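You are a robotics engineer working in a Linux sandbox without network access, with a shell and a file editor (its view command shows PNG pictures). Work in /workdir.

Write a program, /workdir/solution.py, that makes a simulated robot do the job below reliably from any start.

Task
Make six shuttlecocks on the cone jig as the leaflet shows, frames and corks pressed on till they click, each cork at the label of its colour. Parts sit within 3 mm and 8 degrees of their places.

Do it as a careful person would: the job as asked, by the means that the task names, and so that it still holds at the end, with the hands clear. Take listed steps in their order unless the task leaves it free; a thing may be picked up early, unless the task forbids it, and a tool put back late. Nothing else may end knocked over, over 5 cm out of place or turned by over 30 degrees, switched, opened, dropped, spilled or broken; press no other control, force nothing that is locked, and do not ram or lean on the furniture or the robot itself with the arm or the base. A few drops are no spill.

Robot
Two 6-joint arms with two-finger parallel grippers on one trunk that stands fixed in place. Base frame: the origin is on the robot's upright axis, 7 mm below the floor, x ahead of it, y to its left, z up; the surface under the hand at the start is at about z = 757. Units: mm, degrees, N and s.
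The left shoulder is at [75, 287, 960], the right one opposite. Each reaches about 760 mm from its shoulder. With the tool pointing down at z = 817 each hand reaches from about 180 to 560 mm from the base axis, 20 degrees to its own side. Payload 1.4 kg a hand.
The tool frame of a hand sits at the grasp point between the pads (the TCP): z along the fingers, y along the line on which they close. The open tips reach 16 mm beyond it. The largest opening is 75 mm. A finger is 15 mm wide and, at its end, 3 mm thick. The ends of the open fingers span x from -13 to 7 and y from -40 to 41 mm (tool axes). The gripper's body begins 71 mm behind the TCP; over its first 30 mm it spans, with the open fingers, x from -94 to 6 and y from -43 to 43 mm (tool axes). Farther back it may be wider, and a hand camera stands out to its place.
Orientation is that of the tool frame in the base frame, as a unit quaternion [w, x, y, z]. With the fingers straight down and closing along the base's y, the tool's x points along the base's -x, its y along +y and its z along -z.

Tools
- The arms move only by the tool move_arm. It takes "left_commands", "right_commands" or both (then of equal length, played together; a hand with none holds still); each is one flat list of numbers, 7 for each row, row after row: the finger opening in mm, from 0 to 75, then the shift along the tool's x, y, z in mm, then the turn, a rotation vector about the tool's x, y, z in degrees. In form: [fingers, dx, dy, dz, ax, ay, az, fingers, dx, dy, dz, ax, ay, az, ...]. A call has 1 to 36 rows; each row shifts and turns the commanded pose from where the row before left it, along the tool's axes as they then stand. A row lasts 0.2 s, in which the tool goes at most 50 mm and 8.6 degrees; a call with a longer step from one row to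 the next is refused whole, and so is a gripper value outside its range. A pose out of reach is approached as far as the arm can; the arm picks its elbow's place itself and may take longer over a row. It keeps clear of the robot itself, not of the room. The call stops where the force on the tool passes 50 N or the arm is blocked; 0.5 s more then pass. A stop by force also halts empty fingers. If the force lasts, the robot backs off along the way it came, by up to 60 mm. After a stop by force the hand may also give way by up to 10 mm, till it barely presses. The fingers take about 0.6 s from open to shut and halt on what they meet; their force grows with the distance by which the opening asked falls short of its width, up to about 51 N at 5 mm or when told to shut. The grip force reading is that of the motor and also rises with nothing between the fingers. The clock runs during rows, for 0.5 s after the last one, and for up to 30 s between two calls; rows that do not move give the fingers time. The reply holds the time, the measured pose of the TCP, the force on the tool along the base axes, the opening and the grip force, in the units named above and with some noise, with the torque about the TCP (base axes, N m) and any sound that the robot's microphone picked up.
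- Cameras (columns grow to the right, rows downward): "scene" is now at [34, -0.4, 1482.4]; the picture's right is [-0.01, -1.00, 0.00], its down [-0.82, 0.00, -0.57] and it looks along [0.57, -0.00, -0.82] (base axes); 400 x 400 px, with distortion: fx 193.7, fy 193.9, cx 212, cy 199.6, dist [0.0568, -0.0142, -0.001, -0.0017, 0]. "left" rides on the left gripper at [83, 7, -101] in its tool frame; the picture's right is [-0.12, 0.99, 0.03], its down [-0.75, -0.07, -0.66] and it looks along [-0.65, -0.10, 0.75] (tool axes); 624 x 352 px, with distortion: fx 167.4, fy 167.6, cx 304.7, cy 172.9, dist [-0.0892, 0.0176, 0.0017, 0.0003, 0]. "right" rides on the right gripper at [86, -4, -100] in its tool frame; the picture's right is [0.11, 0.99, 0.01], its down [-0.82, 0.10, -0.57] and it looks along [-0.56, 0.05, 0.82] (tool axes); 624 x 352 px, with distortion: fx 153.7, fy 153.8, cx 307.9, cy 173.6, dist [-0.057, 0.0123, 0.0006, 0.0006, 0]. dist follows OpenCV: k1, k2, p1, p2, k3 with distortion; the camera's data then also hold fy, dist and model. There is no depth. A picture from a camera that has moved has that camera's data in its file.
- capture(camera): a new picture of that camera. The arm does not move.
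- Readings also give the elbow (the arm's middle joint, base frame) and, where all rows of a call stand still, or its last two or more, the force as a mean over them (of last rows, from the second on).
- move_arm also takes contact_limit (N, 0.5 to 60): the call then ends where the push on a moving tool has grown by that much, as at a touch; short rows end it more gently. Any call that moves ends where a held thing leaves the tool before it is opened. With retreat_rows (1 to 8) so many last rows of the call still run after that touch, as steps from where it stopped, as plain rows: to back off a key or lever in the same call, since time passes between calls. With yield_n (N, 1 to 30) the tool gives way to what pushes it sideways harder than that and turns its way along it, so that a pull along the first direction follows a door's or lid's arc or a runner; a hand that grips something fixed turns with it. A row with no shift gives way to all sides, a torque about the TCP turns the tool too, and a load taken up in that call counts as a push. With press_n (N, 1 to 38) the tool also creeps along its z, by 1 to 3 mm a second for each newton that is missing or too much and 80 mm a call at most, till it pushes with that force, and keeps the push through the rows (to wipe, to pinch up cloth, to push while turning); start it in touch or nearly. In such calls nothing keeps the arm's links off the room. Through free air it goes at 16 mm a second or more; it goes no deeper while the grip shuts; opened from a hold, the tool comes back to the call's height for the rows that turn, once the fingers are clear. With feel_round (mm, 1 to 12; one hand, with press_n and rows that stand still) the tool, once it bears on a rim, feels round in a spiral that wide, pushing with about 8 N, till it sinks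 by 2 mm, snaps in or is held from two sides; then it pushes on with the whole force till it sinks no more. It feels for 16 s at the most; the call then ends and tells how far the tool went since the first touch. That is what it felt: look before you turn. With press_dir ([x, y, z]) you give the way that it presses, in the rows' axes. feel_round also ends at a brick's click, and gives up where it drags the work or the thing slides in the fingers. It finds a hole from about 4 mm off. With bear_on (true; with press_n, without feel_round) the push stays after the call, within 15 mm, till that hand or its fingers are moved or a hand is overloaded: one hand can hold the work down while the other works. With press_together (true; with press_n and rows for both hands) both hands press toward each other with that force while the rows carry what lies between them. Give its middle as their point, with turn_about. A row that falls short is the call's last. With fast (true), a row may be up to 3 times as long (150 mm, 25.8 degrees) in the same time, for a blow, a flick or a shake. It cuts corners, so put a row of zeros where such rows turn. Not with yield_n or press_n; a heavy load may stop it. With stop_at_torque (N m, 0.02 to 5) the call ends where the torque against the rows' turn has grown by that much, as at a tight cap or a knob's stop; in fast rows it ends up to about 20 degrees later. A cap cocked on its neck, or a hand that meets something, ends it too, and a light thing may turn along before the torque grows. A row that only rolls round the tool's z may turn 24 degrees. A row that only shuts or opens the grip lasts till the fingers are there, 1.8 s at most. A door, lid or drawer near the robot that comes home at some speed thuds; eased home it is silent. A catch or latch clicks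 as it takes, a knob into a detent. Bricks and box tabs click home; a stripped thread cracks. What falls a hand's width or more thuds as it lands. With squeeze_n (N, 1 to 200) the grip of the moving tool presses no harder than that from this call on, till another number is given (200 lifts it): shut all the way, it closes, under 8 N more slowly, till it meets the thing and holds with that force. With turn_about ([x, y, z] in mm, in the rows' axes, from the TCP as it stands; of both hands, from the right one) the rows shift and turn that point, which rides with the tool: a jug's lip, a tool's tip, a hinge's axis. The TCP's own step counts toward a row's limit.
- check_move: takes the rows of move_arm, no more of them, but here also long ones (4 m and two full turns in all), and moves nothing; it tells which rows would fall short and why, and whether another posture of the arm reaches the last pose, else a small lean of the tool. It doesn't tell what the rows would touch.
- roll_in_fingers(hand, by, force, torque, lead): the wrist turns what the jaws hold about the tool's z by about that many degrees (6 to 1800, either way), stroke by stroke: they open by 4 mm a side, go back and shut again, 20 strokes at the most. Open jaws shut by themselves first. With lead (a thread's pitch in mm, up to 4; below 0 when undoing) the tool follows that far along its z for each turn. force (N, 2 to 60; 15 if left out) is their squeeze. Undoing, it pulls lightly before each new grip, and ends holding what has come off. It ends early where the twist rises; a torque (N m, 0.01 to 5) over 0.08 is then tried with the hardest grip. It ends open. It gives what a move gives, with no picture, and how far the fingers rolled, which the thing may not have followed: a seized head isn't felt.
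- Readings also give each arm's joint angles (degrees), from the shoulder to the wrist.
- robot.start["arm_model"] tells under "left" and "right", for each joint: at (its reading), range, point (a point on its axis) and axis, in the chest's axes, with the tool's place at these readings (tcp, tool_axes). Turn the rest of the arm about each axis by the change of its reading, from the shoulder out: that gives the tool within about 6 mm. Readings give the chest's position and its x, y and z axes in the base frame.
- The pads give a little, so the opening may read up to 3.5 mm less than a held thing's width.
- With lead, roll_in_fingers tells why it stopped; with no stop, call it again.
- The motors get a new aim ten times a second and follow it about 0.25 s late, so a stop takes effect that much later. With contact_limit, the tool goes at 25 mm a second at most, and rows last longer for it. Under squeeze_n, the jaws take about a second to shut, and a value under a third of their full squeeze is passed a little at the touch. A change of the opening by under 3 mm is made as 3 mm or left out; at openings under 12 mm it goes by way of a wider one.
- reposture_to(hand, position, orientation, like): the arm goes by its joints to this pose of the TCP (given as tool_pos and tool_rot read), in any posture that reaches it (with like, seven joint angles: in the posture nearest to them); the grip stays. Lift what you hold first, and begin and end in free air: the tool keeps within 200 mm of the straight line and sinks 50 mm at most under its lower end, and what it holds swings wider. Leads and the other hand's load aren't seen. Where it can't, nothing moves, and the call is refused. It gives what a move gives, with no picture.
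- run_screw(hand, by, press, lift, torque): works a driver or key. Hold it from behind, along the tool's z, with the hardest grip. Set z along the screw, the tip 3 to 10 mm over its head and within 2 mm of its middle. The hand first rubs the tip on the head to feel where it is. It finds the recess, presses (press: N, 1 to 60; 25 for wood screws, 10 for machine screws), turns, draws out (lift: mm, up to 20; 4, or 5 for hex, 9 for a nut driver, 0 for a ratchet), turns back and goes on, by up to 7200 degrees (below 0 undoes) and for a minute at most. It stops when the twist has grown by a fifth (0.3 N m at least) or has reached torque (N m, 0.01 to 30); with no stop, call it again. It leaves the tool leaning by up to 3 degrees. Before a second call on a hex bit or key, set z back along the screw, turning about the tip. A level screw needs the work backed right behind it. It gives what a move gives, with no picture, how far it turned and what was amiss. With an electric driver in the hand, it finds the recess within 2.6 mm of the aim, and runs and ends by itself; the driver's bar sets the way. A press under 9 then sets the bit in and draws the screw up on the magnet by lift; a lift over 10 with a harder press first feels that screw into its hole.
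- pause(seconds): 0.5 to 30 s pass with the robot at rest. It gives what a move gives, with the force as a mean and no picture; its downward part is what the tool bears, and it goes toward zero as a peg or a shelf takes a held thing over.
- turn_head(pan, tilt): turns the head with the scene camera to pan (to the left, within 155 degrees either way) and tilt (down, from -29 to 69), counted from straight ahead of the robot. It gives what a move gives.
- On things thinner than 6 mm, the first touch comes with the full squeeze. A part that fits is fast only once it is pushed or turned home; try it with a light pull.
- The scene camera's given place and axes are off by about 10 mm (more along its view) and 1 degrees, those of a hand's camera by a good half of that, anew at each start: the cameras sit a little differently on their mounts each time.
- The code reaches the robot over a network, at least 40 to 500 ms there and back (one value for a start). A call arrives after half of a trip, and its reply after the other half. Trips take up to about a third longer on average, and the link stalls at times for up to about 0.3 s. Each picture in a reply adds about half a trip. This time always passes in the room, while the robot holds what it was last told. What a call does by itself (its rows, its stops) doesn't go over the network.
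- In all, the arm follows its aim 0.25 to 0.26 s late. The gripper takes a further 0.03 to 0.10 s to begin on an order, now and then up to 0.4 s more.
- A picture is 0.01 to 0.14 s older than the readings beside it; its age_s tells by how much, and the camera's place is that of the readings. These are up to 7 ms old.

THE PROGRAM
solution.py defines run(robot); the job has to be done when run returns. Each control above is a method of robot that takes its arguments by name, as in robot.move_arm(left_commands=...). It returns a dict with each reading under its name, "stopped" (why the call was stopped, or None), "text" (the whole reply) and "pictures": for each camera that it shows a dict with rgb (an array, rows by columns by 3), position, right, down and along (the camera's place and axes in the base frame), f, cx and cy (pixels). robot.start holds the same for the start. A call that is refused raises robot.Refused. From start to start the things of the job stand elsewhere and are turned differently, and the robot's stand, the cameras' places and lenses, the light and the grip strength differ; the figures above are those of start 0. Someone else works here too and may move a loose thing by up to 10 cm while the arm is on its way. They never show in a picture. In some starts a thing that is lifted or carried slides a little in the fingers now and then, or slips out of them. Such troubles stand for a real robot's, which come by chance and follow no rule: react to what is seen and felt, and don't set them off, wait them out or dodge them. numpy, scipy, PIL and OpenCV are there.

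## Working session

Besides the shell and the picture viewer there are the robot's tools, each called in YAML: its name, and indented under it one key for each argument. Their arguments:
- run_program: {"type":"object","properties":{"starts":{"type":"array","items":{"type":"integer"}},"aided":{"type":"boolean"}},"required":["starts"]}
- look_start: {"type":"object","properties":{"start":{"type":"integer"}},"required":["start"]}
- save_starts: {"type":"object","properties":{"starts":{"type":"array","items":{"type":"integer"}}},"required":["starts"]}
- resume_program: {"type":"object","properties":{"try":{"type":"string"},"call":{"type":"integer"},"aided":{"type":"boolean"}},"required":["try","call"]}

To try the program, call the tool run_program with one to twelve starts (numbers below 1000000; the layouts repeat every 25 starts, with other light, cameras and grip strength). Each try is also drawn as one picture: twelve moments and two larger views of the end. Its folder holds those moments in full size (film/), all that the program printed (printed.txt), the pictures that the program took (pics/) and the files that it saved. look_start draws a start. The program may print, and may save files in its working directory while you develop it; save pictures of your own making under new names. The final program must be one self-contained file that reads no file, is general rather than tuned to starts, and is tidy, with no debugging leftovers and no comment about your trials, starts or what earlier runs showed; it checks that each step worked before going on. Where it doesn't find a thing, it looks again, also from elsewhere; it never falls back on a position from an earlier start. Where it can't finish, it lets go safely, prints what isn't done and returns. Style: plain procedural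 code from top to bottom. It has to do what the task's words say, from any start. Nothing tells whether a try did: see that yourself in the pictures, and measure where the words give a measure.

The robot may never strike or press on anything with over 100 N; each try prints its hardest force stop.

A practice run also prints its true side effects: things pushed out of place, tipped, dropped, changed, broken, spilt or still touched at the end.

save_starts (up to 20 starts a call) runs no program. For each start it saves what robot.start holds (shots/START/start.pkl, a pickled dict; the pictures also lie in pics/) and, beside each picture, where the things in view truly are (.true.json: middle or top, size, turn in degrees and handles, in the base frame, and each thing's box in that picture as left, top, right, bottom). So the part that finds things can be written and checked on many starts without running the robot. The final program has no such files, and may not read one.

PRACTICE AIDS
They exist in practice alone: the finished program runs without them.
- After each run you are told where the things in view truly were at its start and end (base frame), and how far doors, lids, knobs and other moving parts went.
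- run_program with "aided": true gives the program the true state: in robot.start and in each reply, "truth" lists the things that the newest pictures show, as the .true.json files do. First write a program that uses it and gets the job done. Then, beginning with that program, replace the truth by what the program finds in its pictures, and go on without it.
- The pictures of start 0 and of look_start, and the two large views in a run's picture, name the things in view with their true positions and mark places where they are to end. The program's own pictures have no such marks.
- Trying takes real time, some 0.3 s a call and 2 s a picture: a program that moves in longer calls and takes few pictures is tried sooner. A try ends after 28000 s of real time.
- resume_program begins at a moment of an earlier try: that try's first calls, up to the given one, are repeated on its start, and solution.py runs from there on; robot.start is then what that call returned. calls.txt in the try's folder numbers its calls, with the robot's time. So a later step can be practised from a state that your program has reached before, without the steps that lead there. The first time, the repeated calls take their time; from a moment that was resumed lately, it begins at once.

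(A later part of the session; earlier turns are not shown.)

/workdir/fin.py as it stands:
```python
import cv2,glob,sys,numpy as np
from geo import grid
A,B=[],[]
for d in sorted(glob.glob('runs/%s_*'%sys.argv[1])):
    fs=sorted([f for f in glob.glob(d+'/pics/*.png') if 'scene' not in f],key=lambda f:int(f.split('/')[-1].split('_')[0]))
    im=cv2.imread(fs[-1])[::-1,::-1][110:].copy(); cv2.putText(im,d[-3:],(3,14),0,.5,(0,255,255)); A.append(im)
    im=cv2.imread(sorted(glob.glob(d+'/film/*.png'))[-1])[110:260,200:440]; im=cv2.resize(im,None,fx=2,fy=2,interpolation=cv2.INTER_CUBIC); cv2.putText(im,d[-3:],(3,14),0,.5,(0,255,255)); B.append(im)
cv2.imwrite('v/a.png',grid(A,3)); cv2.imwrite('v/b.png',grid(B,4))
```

run_program:
  starts: [400,401,402,403,404,405,406,407,408,409,410,411]

```text
start 400: the program ran to its end; ended at 1295 s after 552 calls; force stops 0; side effects: none; picture: runs/047_start400/film.png
truly, at the start (base frame, mm): feather crown middle [332.0, -172.0, 777.0], turned 72.0 degrees; feather crown middle [730.0, 280.0, 777.0], turned 27.0 degrees; feather crown middle [388.0, 275.0, 777.0], turned 166.0 degrees; feather crown middle [337.0, -264.0, 777.0], turned -21.0 degrees; feather crown middle [598.0, 70.0, 777.0], turned 123.0 degrees; feather crown middle [528.0, 377.0, 777.0], turned 80.0 degrees; nylon frame middle [524.0, 220.0, 777.0], turned 136.0 degrees; green-striped cork middle [415.0, -333.0, 768.0], turned -113.0 degrees; nylon frame middle [248.0, -191.0, 777.0], turned 53.0 degrees; green-striped cork middle [466.0, -246.0, 768.0], turned -54.0 degrees; nylon frame middle [324.0, -89.0, 777.0], turned 7.0 degrees; blue-striped cork middle [346.0, -336.0, 768.0], turned 29.0 degrees; nylon frame middle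 [294.0, 161.0, 777.0], turned 49.0 degrees; blue-striped cork middle [571.0, -222.0, 768.0], turned 80.0 degrees; nylon frame middle [602.0, -60.0, 777.0], turned 76.0 degrees; red-striped cork middle [552.0, -459.0, 768.0], turned 119.0 degrees
truly, at the end (base frame, mm): feather crown middle [421.0, 37.0, 791.0], turned 90.0 degrees; feather crown middle [509.0, -59.0, 791.0], turned -57.0 degrees; feather crown middle [511.0, 130.0, 791.0], turned 144.0 degrees; feather crown middle [419.0, -58.0, 791.0], turned -1.0 degrees; feather crown middle [510.0, 36.0, 791.0], turned 112.0 degrees; feather crown middle [422.0, 132.0, 791.0], turned 46.0 degrees; nylon frame middle [421.0, 37.0, 827.0], turned 107.0 degrees; green-striped cork middle [422.0, 132.0, 853.0], turned -26.0 degrees; nylon frame middle [419.0, -58.0, 827.0], turned 57.0 degrees; green-striped cork middle [511.0, 130.0, 853.0], turned 31.0 degrees; nylon frame middle [422.0, 132.0, 827.0], turned 37.0 degrees; blue-striped cork middle [421.0, 37.0, 853.0], turned 78.0 degrees; nylon frame middle [511.0, 130.0, 827.0], turned 58.0 degrees; blue-striped cork middle [510.0, 36.0, 853.0], turned 107.0 degrees; nylon frame middle [510.0, 36.0, 827.0], turned 87.0 degrees; red-striped cork middle [509.0, -59.0, 853.0], turned 165.0 degrees

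start 401: the program ran to its end; ended at 1143 s after 518 calls; force stops 0; side effects: none; picture: runs/047_start401/film.png
truly, at the start (base frame, mm): feather crown middle [300.0, 345.0, 779.0], turned 119.0 degrees; feather crown middle [477.0, 264.0, 779.0], turned 166.0 degrees; feather crown middle [292.0, 19.0, 779.0], turned 93.0 degrees; feather crown middle [310.0, 159.0, 779.0], turned -140.0 degrees; feather crown middle [642.0, 282.0, 779.0], turned 90.0 degrees; feather crown middle [363.0, -150.0, 779.0], turned -139.0 degrees; nylon frame middle [302.0, -74.0, 779.0], turned 78.0 degrees; green-striped cork middle [475.0, -333.0, 770.0], turned -84.0 degrees; nylon frame middle [304.0, -193.0, 779.0], turned -144.0 degrees; green-striped cork middle [318.0, -309.0, 770.0], turned 26.0 degrees; nylon frame middle [360.0, -249.0, 779.0], turned 80.0 degrees; blue-striped cork middle [413.0, -369.0, 770.0], turned -174.0 degrees; nylon frame middle [594.0, 376.0, 779.0], turned 82.0 degrees; blue-striped cork middle [353.0, -456.0, 770.0], turned -18.0 degrees; nylon frame middle [438.0, -144.0, 779.0], turned 6.0 degrees; red-striped cork middle [540.0, -399.0, 770.0], turned -39.0 degrees
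truly, at the end (base frame, mm): feather crown middle [428.0, 38.0, 794.0], turned 77.0 degrees; feather crown middle [436.0, 138.0, 794.0], turned 150.0 degrees; feather crown middle [514.0, -67.0, 794.0], turned 57.0 degrees; feather crown middle [529.0, 130.0, 794.0], turned -132.0 degrees; feather crown middle [523.0, 31.0, 794.0], turned 60.0 degrees; feather crown middle [420.0, -60.0, 794.0], turned -92.0 degrees; nylon frame middle [436.0, 138.0, 832.0], turned 112.0 degrees; green-striped cork middle [529.0, 130.0, 859.0], turned 8.0 degrees; nylon frame middle [529.0, 130.0, 832.0], turned -99.0 degrees; green-striped cork middle [436.0, 138.0, 859.0], turned 118.0 degrees; nylon frame middle [514.0, -67.0, 832.0], turned 98.0 degrees; blue-striped cork middle [523.0, 31.0, 859.0], turned -127.0 degrees; nylon frame middle [523.0, 31.0, 832.0], turned 59.0 degrees; blue-striped cork middle [428.0, 38.0, 859.0], turned 52.0 degrees; nylon frame middle [420.0, -60.0, 832.0], turned 15.0 degrees; red-striped cork middle [514.0, -67.0, 859.0], turned -1.0 degrees

start 402: the program ran to its end; ended at 1347 s after 580 calls; force stops 0; side effects: none; picture: runs/047_start402/film.png
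truly, at the start (base frame, mm): feather crown middle [445.0, -274.0, 770.0], turned -156.0 degrees; feather crown middle [311.0, 379.0, 770.0], turned -154.0 degrees; feather crown middle [341.0, 180.0, 770.0], turned -154.0 degrees; feather crown middle [468.0, -194.0, 770.0], turned -53.0 degrees; feather crown middle [321.0, 262.0, 770.0], turned 44.0 degrees; feather crown middle [615.0, 395.0, 770.0], turned 119.0 degrees; nylon frame middle [352.0, -186.0, 770.0], turned 24.0 degrees; green-striped cork middle [581.0, -438.0, 761.0], turned -76.0 degrees; nylon frame middle [310.0, -273.0, 770.0], turned -142.0 degrees; green-striped cork middle [315.0, -442.0, 761.0], turned 119.0 degrees; nylon frame middle [491.0, 314.0, 770.0], turned 23.0 degrees; blue-striped cork middle [358.0, -396.0, 761.0], turned 64.0 degrees; nylon frame middle [352.0, 40.0, 770.0], turned -66.0 degrees; blue-striped cork middle [609.0, -318.0, 761.0], turned -101.0 degrees; nylon frame middle [624.0, -164.0, 770.0], turned -118.0 degrees; red-striped cork middle [549.0, -377.0, 761.0], turned 144.0 degrees
truly, at the end (base frame, mm): feather crown middle [570.0, -62.0, 785.0], turned -134.0 degrees; feather crown middle [480.0, 142.0, 785.0], turned 159.0 degrees; feather crown middle [575.0, 139.0, 785.0], turned -151.0 degrees; feather crown middle [474.0, -59.0, 785.0], turned -36.0 degrees; feather crown middle [477.0, 41.0, 785.0], turned 22.0 degrees; feather crown middle [572.0, 40.0, 785.0], turned 78.0 degrees; nylon frame middle [572.0, 40.0, 823.0], turned 52.0 degrees; green-striped cork middle [480.0, 142.0, 851.0], turned 12.0 degrees; nylon frame middle [474.0, -59.0, 823.0], turned -117.0 degrees; green-striped cork middle [575.0, 139.0, 851.0], turned -130.0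 degrees; nylon frame middle [480.0, 142.0, 823.0], turned -2.0 degrees; blue-striped cork middle [572.0, 40.0, 851.0], turned 154.0 degrees; nylon frame middle [575.0, 139.0, 823.0], turned -41.0 degrees; blue-striped cork middle [477.0, 41.0, 851.0], turned -60.0 degrees; nylon frame middle [477.0, 41.0, 823.0], turned -92.0 degrees; red-striped cork middle [474.0, -59.0, 851.0], turned -177.0 degrees

start 403: the program ran to its end; ended at 1103 s after 525 calls; force stops 0; side effects: none; picture: runs/047_start403/film.png
truly, at the start (base frame, mm): feather crown middle [294.0, 140.0, 772.0], turned -115.0 degrees; feather crown middle [426.0, 286.0, 772.0], turned -79.0 degrees; feather crown middle [271.0, -124.0, 772.0], turned 162.0 degrees; feather crown middle [525.0, -184.0, 772.0], turned -84.0 degrees; feather crown middle [523.0, 257.0, 772.0], turned -169.0 degrees; feather crown middle [701.0, 335.0, 772.0], turned 60.0 degrees; nylon frame middle [336.0, -167.0, 772.0], turned -148.0 degrees; green-striped cork middle [622.0, -235.0, 764.0], turned -89.0 degrees; nylon frame middle [345.0, -271.0, 772.0], turned -161.0 degrees; green-striped cork middle [375.0, -370.0, 764.0], turned 25.0 degrees; nylon frame middle [302.0, 259.0, 772.0], turned -115.0 degrees; blue-striped cork middle [359.0, -320.0, 764.0], turned -135.0 degrees; nylon frame middle [448.0, -307.0, 772.0], turned -74.0 degrees; blue-striped cork middle [268.0, -373.0, 764.0], turned 47.0 degrees; nylon frame middle [445.0, -156.0, 772.0], turned -2.0 degrees; red-striped cork middle [514.0, -438.0, 764.0], turned -115.0 degrees
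truly, at the end (base frame, mm): feather crown middle [509.0, -64.0, 786.0], turned -148.0 degrees; feather crown middle [513.0, 118.0, 786.0], turned -96.0 degrees; feather crown middle [424.0, -62.0, 786.0], turned 180.0 degrees; feather crown middle [426.0, 28.0, 786.0], turned -42.0 degrees; feather crown middle [427.0, 119.0, 786.0], turned 172.0 degrees; feather crown middle [513.0, 27.0, 786.0], turned 25.0 degrees; nylon frame middle [513.0, 27.0, 820.0], turned -120.0 degrees; green-striped cork middle [513.0, 118.0, 845.0], turned -25.0 degrees; nylon frame middle [509.0, -64.0, 820.0], turned -140.0 degrees; green-striped cork middle [427.0, 119.0, 845.0], turned 83.0 degrees; nylon frame middle [427.0, 119.0, 820.0], turned -132.0 degrees; blue-striped cork middle [513.0, 27.0, 845.0], turned -97.0 degrees; nylon frame middle [426.0, 28.0, 820.0], turned -33.0 degrees; blue-striped cork middle [426.0, 28.0, 845.0], turned 151.0 degrees; nylon frame middle [424.0, -62.0, 820.0], turned 12.0 degrees; red-striped cork middle [424.0, -62.0, 845.0], turned -65.0 degrees

start 404: the program ran to its end; ended at 1192 s after 564 calls; force stops 0; side effects: none; picture: runs/047_start404/film.png
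truly, at the start (base frame, mm): feather crown middle [342.0, 232.0, 769.0], turned -137.0 degrees; feather crown middle [434.0, 405.0, 769.0], turned 128.0 degrees; feather crown middle [623.0, -128.0, 769.0], turned -147.0 degrees; feather crown middle [529.0, -233.0, 769.0], turned 124.0 degrees; feather crown middle [500.0, 261.0, 769.0], turned 160.0 degrees; feather crown middle [641.0, 205.0, 769.0], turned 84.0 degrees; nylon frame middle [322.0, -76.0, 769.0], turned -96.0 degrees; green-striped cork middle [417.0, -258.0, 761.0], turned -12.0 degrees; nylon frame middle [303.0, -152.0, 769.0], turned -116.0 degrees; green-striped cork middle [357.0, -312.0, 761.0], turned 9.0 degrees; nylon frame middle [398.0, -93.0, 769.0], turned 178.0 degrees; blue-striped cork middle [594.0, -251.0, 761.0], turned -17.0 degrees; nylon frame middle [448.0, -111.0, 769.0], turned -39.0 degrees; blue-striped cork middle [698.0, -297.0, 761.0], turned -3.0 degrees; nylon frame middle [316.0, 44.0, 769.0], turned -56.0 degrees; red-striped cork middle [528.0, -314.0, 761.0], turned -171.0 degrees
truly, at the end (base frame, mm): feather crown middle [469.0, 174.0, 782.0], turned -144.0 degrees; feather crown middle [466.0, 83.0, 782.0], turned 98.0 degrees; feather crown middle [548.0, -9.0, 782.0], turned -126.0 degrees; feather crown middle [463.0, -6.0, 782.0], turned 153.0 degrees; feather crown middle [554.0, 170.0, 782.0], turned 150.0 degrees; feather crown middle [552.0, 80.0, 782.0], turned 77.0 degrees; nylon frame middle [469.0, 174.0, 816.0], turned -58.0 degrees; green-striped cork middle [554.0, 170.0, 841.0], turned 64.0 degrees; nylon frame middle [552.0, 80.0, 816.0], turned -78.0 degrees; green-striped cork middle [469.0, 174.0, 841.0], turned 90.0 degrees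; nylon frame middle [554.0, 170.0, 816.0], turned -148.0 degrees; blue-striped cork middle [466.0, 83.0, 841.0], turned 21.0 degrees; nylon frame middle [463.0, -6.0, 816.0], turned -30.0 degrees; blue-striped cork middle [552.0, 80.0, 841.0], turned 71.0 degrees; nylon frame middle [466.0, 83.0, 816.0], turned -40.0 degrees; red-striped cork middle [463.0, -6.0, 841.0], turned -133.0 degrees

start 405: the program ran to its end; ended at 1489 s after 587 calls; force stops 1, the hardest at 50 N; side effects: none; picture: runs/047_start405/film.png
truly, at the start (base frame, mm): feather crown middle [367.0, -40.0, 760.0], turned 16.0 degrees; feather crown middle [417.0, 110.0, 760.0], turned -27.0 degrees; feather crown middle [592.0, 178.0, 760.0], turned -2.0 degrees; feather crown middle [508.0, -177.0, 760.0], turned 94.0 degrees; feather crown middle [550.0, 278.0, 760.0], turned 84.0 degrees; feather crown middle [760.0, 312.0, 760.0], turned 137.0 degrees; nylon frame middle [497.0, 337.0, 760.0], turned 165.0 degrees; green-striped cork middle [478.0, -323.0, 752.0], turned -140.0 degrees; nylon frame middle [397.0, -342.0, 760.0], turned 10.0 degrees; green-striped cork middle [360.0, -280.0, 752.0], turned 12.0 degrees; nylon frame middle [433.0, -141.0, 760.0], turned -20.0 degrees; blue-striped cork middle [426.0, -420.0, 752.0], turned -13.0 degrees; nylon frame middle [407.0, -268.0, 760.0], turned -102.0 degrees; blue-striped cork middle [672.0, -420.0, 752.0], turned 64.0 degrees; nylon frame middle [593.0, -227.0, 760.0], turned -34.0 degrees; red-striped cork middle [480.0, -474.0, 752.0], turned -112.0 degrees
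truly, at the end (base frame, mm): feather crown middle [524.0, 0.0, 774.0], turned 1.0 degrees; feather crown middle [604.0, -92.0, 774.0], turned -55.0 degrees; feather crown middle [612.0, 85.0, 774.0], turned -12.0 degrees; feather crown middle [520.0, -88.0, 774.0], turned 104.0 degrees; feather crown middle [528.0, 89.0, 774.0], turned 58.0 degrees; feather crown middle [607.0, -3.0, 774.0], turned 57.0 degrees; nylon frame middle [528.0, 89.0, 807.0], turned 136.0 degrees; green-striped cork middle [528.0, 89.0, 832.0], turned -72.0 degrees; nylon frame middle [524.0, 0.0, 807.0], turned 51.0 degrees; green-striped cork middle [612.0, 85.0, 832.0], turned 96.0 degrees; nylon frame middle [612.0, 85.0, 807.0], turned 9.0 degrees; blue-striped cork middle [524.0, 0.0, 832.0], turned 39.0 degrees; nylon frame middle [520.0, -88.0, 807.0], turned -80.0 degrees; blue-striped cork middle [607.0, -3.0, 832.0], turned 105.0 degrees; nylon frame middle [604.0, -92.0, 807.0], turned -22.0 degrees; red-striped cork middle [520.0, -88.0, 832.0], turned -64.0 degrees

start 406: the program ran to its end; ended at 1161 s after 507 calls; force stops 0; side effects: none; picture: runs/047_start406/film.png
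truly, at the start (base frame, mm): feather crown middle [344.0, -230.0, 764.0], turned -80.0 degrees; feather crown middle [331.0, 277.0, 764.0], turned -169.0 degrees; feather crown middle [408.0, 245.0, 764.0], turned -140.0 degrees; feather crown middle [442.0, 347.0, 764.0], turned 11.0 degrees; feather crown middle [516.0, 305.0, 764.0], turned -144.0 degrees; feather crown middle [471.0, -198.0, 764.0], turned -158.0 degrees; nylon frame middle [275.0, -27.0, 765.0], turned 143.0 degrees; green-striped cork middle [498.0, -313.0, 756.0], turned -125.0 degrees; nylon frame middle [303.0, -133.0, 765.0], turned -94.0 degrees; green-striped cork middle [335.0, -368.0, 756.0], turned 103.0 degrees; nylon frame middle [403.0, -144.0, 765.0], turned -67.0 degrees; blue-striped cork middle [422.0, -317.0, 756.0], turned 162.0 degrees; nylon frame middle [326.0, 103.0, 765.0], turned 160.0 degrees; blue-striped cork middle [634.0, -322.0, 756.0], turned 151.0 degrees; nylon frame middle [553.0, -151.0, 765.0], turned -148.0 degrees; red-striped cork middle [499.0, -491.0, 756.0], turned 43.0 degrees
truly, at the end (base frame, mm): feather crown middle [436.0, -57.0, 779.0], turned -55.0 degrees; feather crown middle [532.0, 29.0, 779.0], turned 166.0 degrees; feather crown middle [450.0, 129.0, 779.0], turned -156.0 degrees; feather crown middle [443.0, 36.0, 779.0], turned -28.0 degrees; feather crown middle [537.0, 122.0, 779.0], turned -165.0 degrees; feather crown middle [524.0, -64.0, 779.0], turned -142.0 degrees; nylon frame middle [450.0, 129.0, 814.0], turned 175.0 degrees; green-striped cork middle [450.0, 129.0, 840.0], turned -46.0 degrees; nylon frame middle [537.0, 122.0, 814.0], turned -54.0 degrees; green-striped cork middle [537.0, 122.0, 840.0], turned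 -157.0 degrees; nylon frame middle [524.0, -64.0, 814.0], turned -65.0 degrees; blue-striped cork middle [443.0, 36.0, 840.0], turned -155.0 degrees; nylon frame middle [443.0, 36.0, 814.0], turned 162.0 degrees; blue-striped cork middle [532.0, 29.0, 840.0], turned -172.0 degrees; nylon frame middle [436.0, -57.0, 814.0], turned -132.0 degrees; red-striped cork middle [436.0, -57.0, 840.0], turned 98.0 degrees

start 407: the program ran to its end; ended at 1414 s after 575 calls; force stops 0; side effects: none; picture: runs/047_start407/film.png
truly, at the start (base frame, mm): feather crown middle [327.0, 18.0, 766.0], turned 135.0 degrees; feather crown middle [321.0, 347.0, 766.0], turned 77.0 degrees; feather crown middle [428.0, 268.0, 766.0], turned -28.0 degrees; feather crown middle [419.0, -197.0, 766.0], turned -16.0 degrees; feather crown middle [624.0, 238.0, 766.0], turned -16.0 degrees; feather crown middle [720.0, 374.0, 766.0], turned -126.0 degrees; nylon frame middle [361.0, -95.0, 766.0], turned -6.0 degrees; green-striped cork middle [298.0, -349.0, 758.0], turned 13.0 degrees; nylon frame middle [311.0, -170.0, 766.0], turned -126.0 degrees; green-striped cork middle [484.0, -401.0, 758.0], turned -143.0 degrees; nylon frame middle [466.0, -149.0, 766.0], turned -4.0 degrees; blue-striped cork middle [402.0, -319.0, 758.0], turned 136.0 degrees; nylon frame middle [537.0, 306.0, 766.0], turned 166.0 degrees; blue-striped cork middle [509.0, -279.0, 758.0], turned -127.0 degrees; nylon frame middle [558.0, -132.0, 766.0], turned -18.0 degrees; red-striped cork middle [352.0, -417.0, 758.0], turned 17.0 degrees
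truly, at the end (base frame, mm): feather crown middle [561.0, 147.0, 780.0], turned 160.0 degrees; feather crown middle [474.0, 149.0, 780.0], turned 52.0 degrees; feather crown middle [472.0, 59.0, 780.0], turned -69.0 degrees; feather crown middle [469.0, -32.0, 780.0], turned -10.0 degrees; feather crown middle [558.0, 56.0, 780.0], turned -37.0 degrees; feather crown middle [555.0, -34.0, 780.0], turned -174.0 degrees; nylon frame middle [474.0, 149.0, 814.0], turned 29.0 degrees; green-striped cork middle [561.0, 147.0, 840.0], turned 110.0 degrees; nylon frame middle [561.0, 147.0, 814.0], turned -91.0 degrees; green-striped cork middle [474.0, 149.0, 840.0], turned -54.0 degrees; nylon frame middle [555.0, -34.0, 814.0], turned 10.0 degrees; blue-striped cork middle [472.0, 59.0, 840.0], turned -180.0 degrees; nylon frame middle [558.0, 56.0, 814.0], turned 139.0 degrees; blue-striped cork middle [558.0, 56.0, 840.0], turned -57.0 degrees; nylon frame middle [472.0, 59.0, 814.0], turned 0.0 degrees; red-striped cork middle [469.0, -32.0, 840.0], turned 71.0 degrees

start 408: the program ran to its end; ended at 1079 s after 510 calls; force stops 0; side effects: none; picture: runs/047_start408/film.png
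truly, at the start (base frame, mm): feather crown middle [445.0, -273.0, 778.0], turned -176.0 degrees; feather crown middle [404.0, 347.0, 778.0], turned -39.0 degrees; feather crown middle [328.0, 69.0, 778.0], turned 41.0 degrees; feather crown middle [539.0, 309.0, 778.0], turned -31.0 degrees; feather crown middle [647.0, 186.0, 778.0], turned 149.0 degrees; feather crown middle [409.0, 212.0, 778.0], turned -91.0 degrees; nylon frame middle [304.0, -225.0, 778.0], turned -99.0 degrees; green-striped cork middle [283.0, -295.0, 769.0], turned -158.0 degrees; nylon frame middle [368.0, -292.0, 778.0], turned -16.0 degrees; green-striped cork middle [321.0, -545.0, 769.0], turned 9.0 degrees; nylon frame middle [332.0, -168.0, 778.0], turned -102.0 degrees; blue-striped cork middle [381.0, -436.0, 769.0], turned 17.0 degrees; nylon frame middle [334.0, -59.0, 778.0], turned -71.0 degrees; blue-striped cork middle [290.0, -423.0, 769.0], turned -49.0 degrees; nylon frame middle [613.0, -296.0, 778.0], turned -163.0 degrees; red-striped cork middle [419.0, -361.0, 769.0], turned 123.0 degrees
truly, at the end (base frame, mm): feather crown middle [434.0, -113.0, 793.0], turned -146.0 degrees; feather crown middle [457.0, 86.0, 793.0], turned -61.0 degrees; feather crown middle [527.0, -125.0, 793.0], turned 6.0 degrees; feather crown middle [445.0, -14.0, 793.0], turned -71.0 degrees; feather crown middle [540.0, -24.0, 793.0], turned 124.0 degrees; feather crown middle [551.0, 76.0, 793.0], turned -101.0 degrees; nylon frame middle [434.0, -113.0, 832.0], turned -88.0 degrees; green-striped cork middle [551.0, 76.0, 860.0], turned -78.0 degrees; nylon frame middle [527.0, -125.0, 832.0], turned 6.0 degrees; green-striped cork middle [457.0, 86.0, 860.0], turned 97.0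 degrees; nylon frame middle [551.0, 76.0, 832.0], turned -68.0 degrees; blue-striped cork middle [540.0, -24.0, 860.0], turned 70.0 degrees; nylon frame middle [457.0, 86.0, 832.0], turned -46.0 degrees; blue-striped cork middle [445.0, -14.0, 860.0], turned 16.0 degrees; nylon frame middle [540.0, -24.0, 832.0], turned -132.0 degrees; red-striped cork middle [434.0, -113.0, 860.0], turned 159.0 degrees

start 409: the program ran to its end; ended at 1174 s after 566 calls; force stops 0; side effects: none; picture: runs/047_start409/film.png
truly, at the start (base frame, mm): feather crown middle [290.0, -154.0, 770.0], turned 32.0 degrees; feather crown middle [353.0, 319.0, 770.0], turned 171.0 degrees; feather crown middle [556.0, 183.0, 770.0], turned 94.0 degrees; feather crown middle [467.0, 323.0, 770.0], turned -31.0 degrees; feather crown middle [450.0, -304.0, 770.0], turned 142.0 degrees; feather crown middle [669.0, 317.0, 770.0], turned -117.0 degrees; nylon frame middle [272.0, -34.0, 770.0], turned -68.0 degrees; green-striped cork middle [574.0, -368.0, 762.0], turned -45.0 degrees; nylon frame middle [326.0, 228.0, 770.0], turned 121.0 degrees; green-striped cork middle [516.0, -332.0, 762.0], turned -109.0 degrees; nylon frame middle [429.0, -159.0, 770.0], turned -88.0 degrees; blue-striped cork middle [578.0, -414.0, 762.0], turned 37.0 degrees; nylon frame middle [441.0, 242.0, 770.0], turned -4.0 degrees; blue-striped cork middle [326.0, -356.0, 762.0], turned 96.0 degrees; nylon frame middle [550.0, -188.0, 770.0], turned -109.0 degrees; red-striped cork middle [238.0, -350.0, 762.0], turned 136.0 degrees
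truly, at the end (base frame, mm): feather crown middle [508.0, -96.0, 783.0], turned 22.0 degrees; feather crown middle [529.0, 82.0, 783.0], turned 143.0 degrees; feather crown middle [446.0, 92.0, 783.0], turned 79.0 degrees; feather crown middle [435.0, 3.0, 783.0], turned -85.0 degrees; feather crown middle [424.0, -85.0, 783.0], turned 168.0 degrees; feather crown middle [518.0, -7.0, 783.0], turned 172.0 degrees; nylon frame middle [529.0, 82.0, 817.0], turned -37.0 degrees; green-striped cork middle [529.0, 82.0, 842.0], turned 44.0 degrees; nylon frame middle [435.0, 3.0, 817.0], turned 98.0 degrees; green-striped cork middle [446.0, 92.0, 842.0], turned -60.0 degrees; nylon frame middle [424.0, -85.0, 817.0], turned -77.0 degrees; blue-striped cork middle [518.0, -7.0, 842.0], turned 124.0 degrees; nylon frame middle [446.0, 92.0, 817.0], turned -23.0 degrees; blue-striped cork middle [435.0, 3.0, 842.0], turned 146.0 degrees; nylon frame middle [518.0, -7.0, 817.0], turned -90.0 degrees; red-striped cork middle [424.0, -85.0, 842.0], turned -179.0 degrees

start 410: the program ran to its end; ended at 1498 s after 644 calls; force stops 0; side effects: none; picture: runs/047_start410/film.png
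truly, at the start (base frame, mm): feather crown middle [342.0, 79.0, 769.0], turned -45.0 degrees; feather crown middle [697.0, -304.0, 769.0], turned -63.0 degrees; feather crown middle [537.0, 240.0, 769.0], turned 14.0 degrees; feather crown middle [642.0, 209.0, 769.0], turned 118.0 degrees; feather crown middle [671.0, -177.0, 769.0], turned 27.0 degrees; feather crown middle [363.0, 214.0, 769.0], turned 56.0 degrees; nylon frame middle [306.0, -156.0, 769.0], turned -113.0 degrees; green-striped cork middle [540.0, -363.0, 760.0], turned 23.0 degrees; nylon frame middle [370.0, -195.0, 769.0], turned -13.0 degrees; green-striped cork middle [313.0, -384.0, 760.0], turned 24.0 degrees; nylon frame middle [467.0, -189.0, 769.0], turned -78.0 degrees; blue-striped cork middle [444.0, -410.0, 760.0], turned 52.0 degrees; nylon frame middle [493.0, -278.0, 769.0], turned -45.0 degrees; blue-striped cork middle [602.0, -393.0, 760.0], turned 175.0 degrees; nylon frame middle [323.0, -62.0, 769.0], turned -133.0 degrees; red-striped cork middle [384.0, -362.0, 760.0], turned 38.0 degrees
truly, at the end (base frame, mm): feather crown middle [558.0, -95.0, 784.0], turned -73.0 degrees; feather crown middle [566.0, 2.0, 784.0], turned -28.0 degrees; feather crown middle [481.0, 109.0, 784.0], turned -6.0 degrees; feather crown middle [574.0, 102.0, 784.0], turned 107.0 degrees; feather crown middle [465.0, -87.0, 784.0], turned 44.0 degrees; feather crown middle [472.0, 11.0, 784.0], turned 36.0 degrees; nylon frame middle [472.0, 11.0, 821.0], turned -85.0 degrees; green-striped cork middle [574.0, 102.0, 848.0], turned 106.0 degrees; nylon frame middle [566.0, 2.0, 821.0], turned 14.0 degrees; green-striped cork middle [481.0, 109.0, 848.0], turned 113.0 degrees;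 nylon frame middle [465.0, -87.0, 821.0], turned -65.0 degrees; blue-striped cork middle [472.0, 11.0, 848.0], turned 102.0 degrees; nylon frame middle [558.0, -95.0, 821.0], turned -22.0 degrees; blue-striped cork middle [566.0, 2.0, 848.0], turned -145.0 degrees; nylon frame middle [574.0, 102.0, 821.0], turned -98.0 degrees; red-striped cork middle [465.0, -87.0, 848.0], turned 77.0 degrees

start 411: the program ran to its end; ended at 1182 s after 555 calls; force stops 0; side effects: none; picture: runs/047_start411/film.png
truly, at the start (base frame, mm): feather crown middle [530.0, -193.0, 762.0], turned -136.0 degrees; feather crown middle [585.0, 270.0, 762.0], turned -133.0 degrees; feather crown middle [610.0, -181.0, 762.0], turned -167.0 degrees; feather crown middle [423.0, 412.0, 762.0], turned -5.0 degrees; feather crown middle [440.0, 335.0, 762.0], turned -145.0 degrees; feather crown middle [595.0, 390.0, 762.0], turned -135.0 degrees; nylon frame middle [341.0, -72.0, 762.0], turned -58.0 degrees; green-striped cork middle [577.0, -297.0, 754.0], turned -179.0 degrees; nylon frame middle [382.0, -209.0, 762.0], turned 42.0 degrees; green-striped cork middle [461.0, -279.0, 754.0], turned -100.0 degrees; nylon frame middle [586.0, -100.0, 762.0], turned -52.0 degrees; blue-striped cork middle [389.0, -384.0, 754.0], turned -170.0 degrees; nylon frame middle [448.0, -148.0, 762.0], turned 63.0 degrees; blue-striped cork middle [518.0, -384.0, 754.0], turned 137.0 degrees; nylon frame middle [352.0, 318.0, 762.0], turned -177.0 degrees; red-striped cork middle [664.0, -367.0, 754.0], turned 156.0 degrees
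truly, at the end (base frame, mm): feather crown middle [477.0, -15.0, 776.0], turned -114.0 degrees; feather crown middle [564.0, -11.0, 776.0], turned -164.0 degrees; feather crown middle [472.0, 77.0, 776.0], turned -135.0 degrees; feather crown middle [556.0, 173.0, 776.0], turned -39.0 degrees; feather crown middle [468.0, 169.0, 776.0], turned -163.0 degrees; feather crown middle [560.0, 81.0, 776.0], turned -165.0 degrees; nylon frame middle [468.0, 169.0, 811.0], turned -24.0 degrees; green-striped cork middle [468.0, 169.0, 837.0], turned -105.0 degrees; nylon frame middle [564.0, -11.0, 811.0], turned 55.0 degrees; green-striped cork middle [556.0, 173.0, 837.0], turned -18.0 degrees; nylon frame middle [472.0, 77.0, 811.0], turned -31.0 degrees; blue-striped cork middle [560.0, 81.0, 837.0], turned -82.0 degrees; nylon frame middle [477.0, -15.0, 811.0], turned 79.0 degrees; blue-striped cork middle [472.0, 77.0, 837.0], turned -170.0 degrees; nylon frame middle [560.0, 81.0, 811.0], turned 152.0 degrees; red-striped cork middle [564.0, -11.0, 837.0], turned -168.0 degrees
```

```bash
cd /workdir && cp solution.py old/final047.py && python3 fin.py 047 && cat runs/047_*/printed.txt | wc -c
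```

```text
0
```

View /workdir/v/a.png

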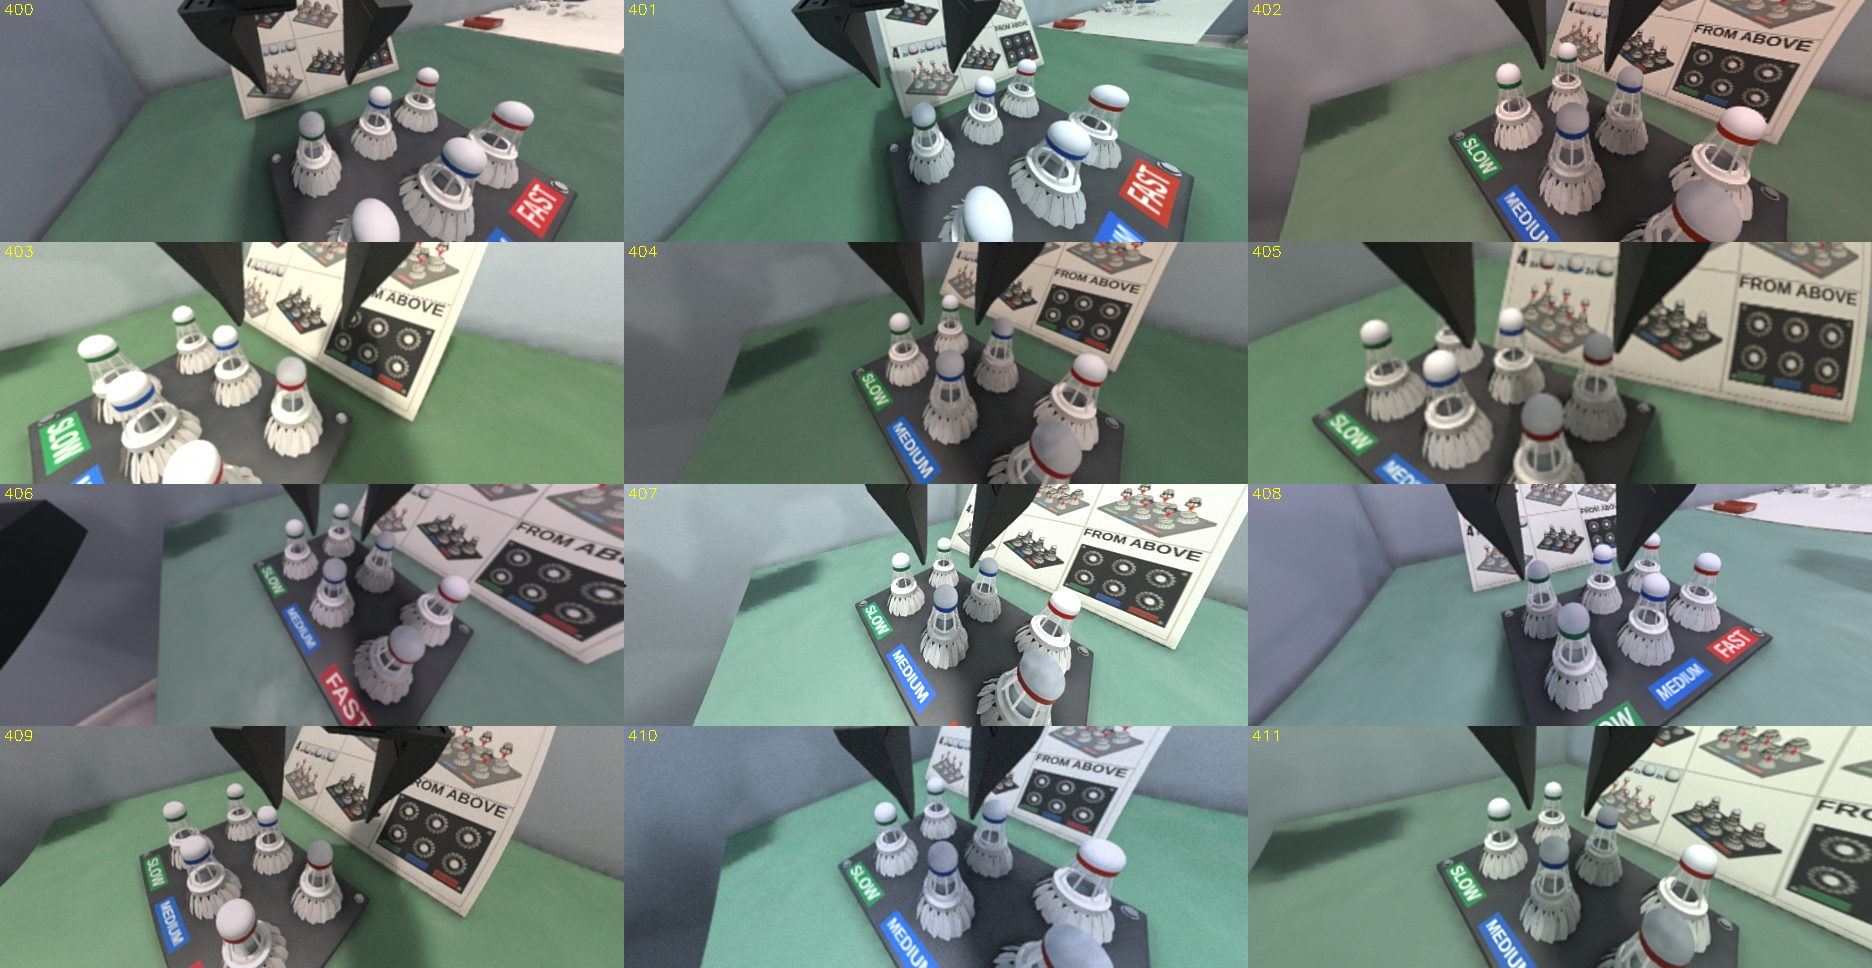

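View /workdir/v/b.png

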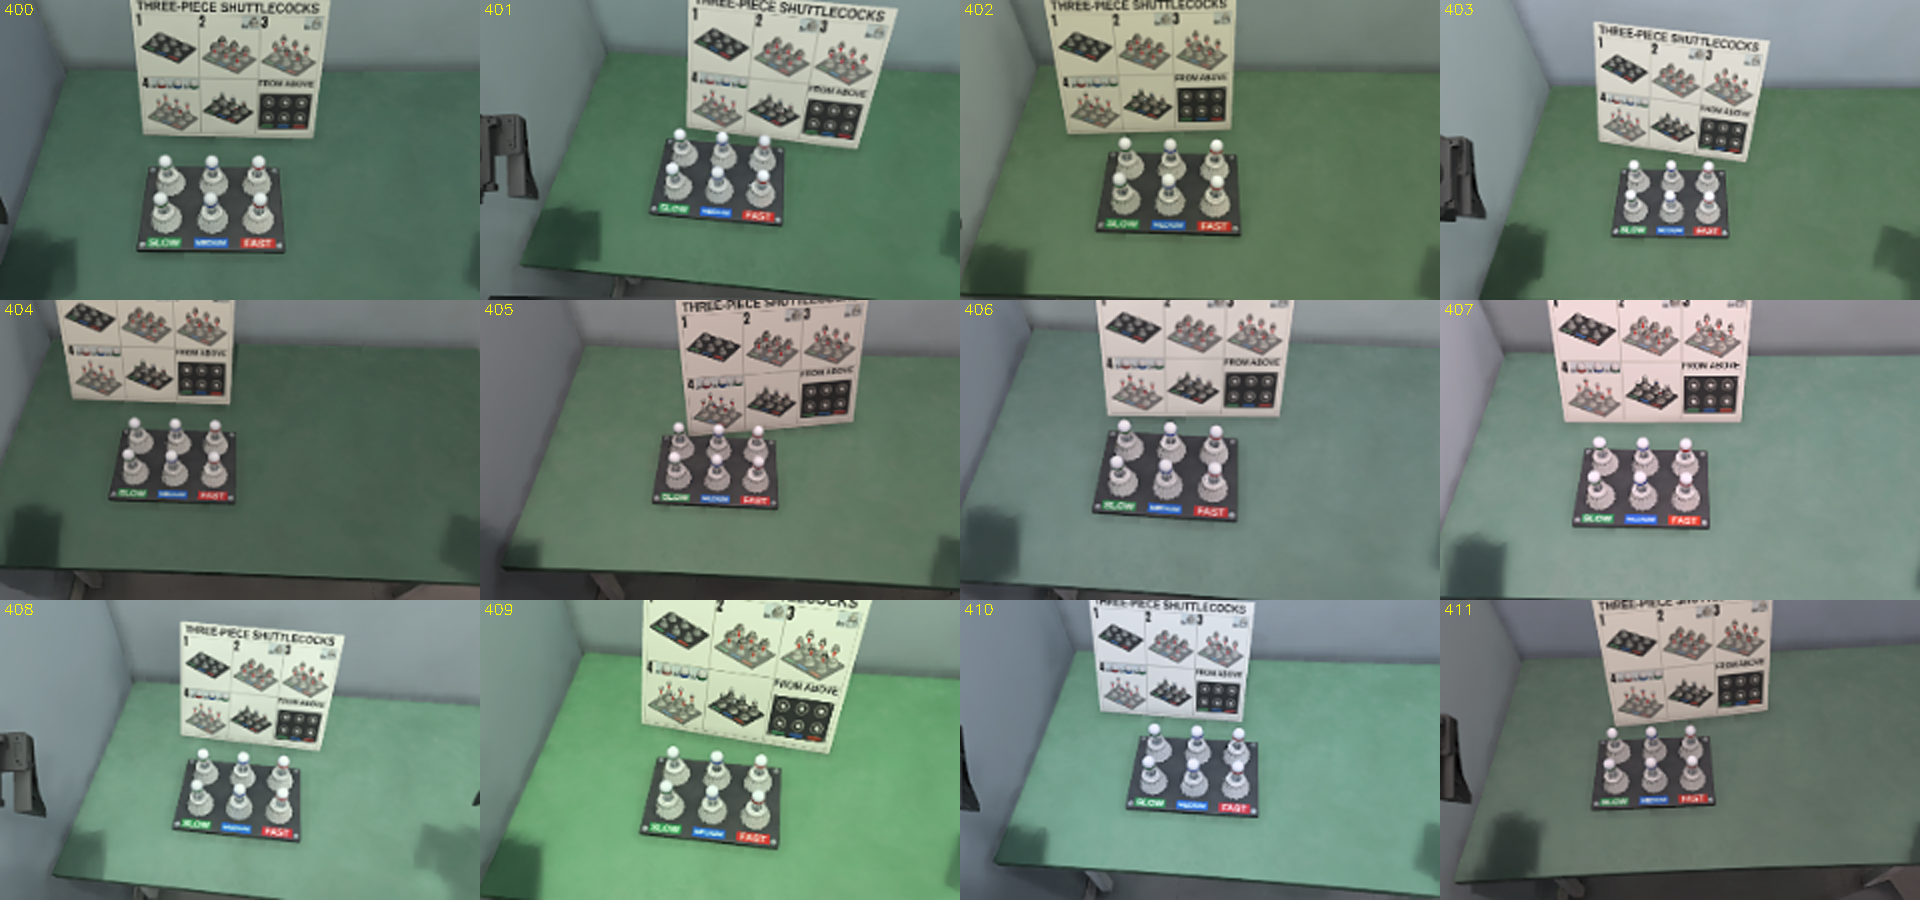

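```bash
cd /workdir && cmp solution.py old/final047.py && echo same && wc -l solution.py && cat fin.py && cat pm.py
```

```text
same
2116 solution.py
import cv2,glob,sys,numpy as np
from geo import grid
A,B=[],[]
for d in sorted(glob.glob('runs/%s_*'%sys.argv[1])):
    fs=sorted([f for f in glob.glob(d+'/pics/*.png') if 'scene' not in f],key=lambda f:int(f.split('/')[-1].split('_')[0]))
    im=cv2.imread(fs[-1])[::-1,::-1][110:].copy(); cv2.putText(im,d[-3:],(3,14),0,.5,(0,255,255)); A.append(im)
    im=cv2.imread(sorted(glob.glob(d+'/film/*.png'))[-1])[110:260,200:440]; im=cv2.resize(im,None,fx=2,fy=2,interpolation=cv2.INTER_CUBIC); cv2.putText(im,d[-3:],(3,14),0,.5,(0,255,255)); B.append(im)
cv2.imwrite('v/a.png',grid(A,3)); cv2.imwrite('v/b.png',grid(B,4))
# python3 pm.py RUN scale cols a-b[,c] [crop] : pictures of a run without log, by call number
import cv2,glob,sys,numpy as np
from geo import grid
d='runs/'+sys.argv[1]
calls=[l.split() for l in open(d+'/calls.txt')]
idx=[int(c[0]) for c in calls if c[-1]=='capture']
fs=sorted([f for f in glob.glob(d+'/pics/*.png') if '/000_' not in f],key=lambda f:int(f.split('/')[-1].split('_')[0]))
P=dict(zip(idx,fs))
if len(sys.argv)==2:
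    print(' '.join('%d%s'%(i,P[i].split('_')[-1][0]) for i in P)); sys.exit()
sc=float(sys.argv[2]); ims=[]; crop=list(map(int,sys.argv[5].split(','))) if len(sys.argv)>5 else None
for part in sys.argv[4].split(','):
    a,b=(part.split('-')*2)[:2] if '-' not in part else part.split('-')
    for i in P:
        if int(a)<=i<=int(b):
            im=cv2.imread(P[i]); im=im[::-1,::-1] if 'scene' not in P[i] else cv2.resize(im[90:316],(624,352),interpolation=cv2.INTER_CUBIC)
            if crop: im=im[crop[1]:crop[3],crop[0]:crop[2]]
            im=cv2.resize(im,None,fx=sc,fy=sc,interpolation=cv2.INTER_AREA if sc<1 else cv2.INTER_CUBIC); cv2.putText(im,str(i)+P[i].split('_')[-1][0],(3,14),0,.5,(0,255,255),1); ims.append(im)
cv2.imwrite('v/a.png',grid(ims,int(sys.argv[3])))
```

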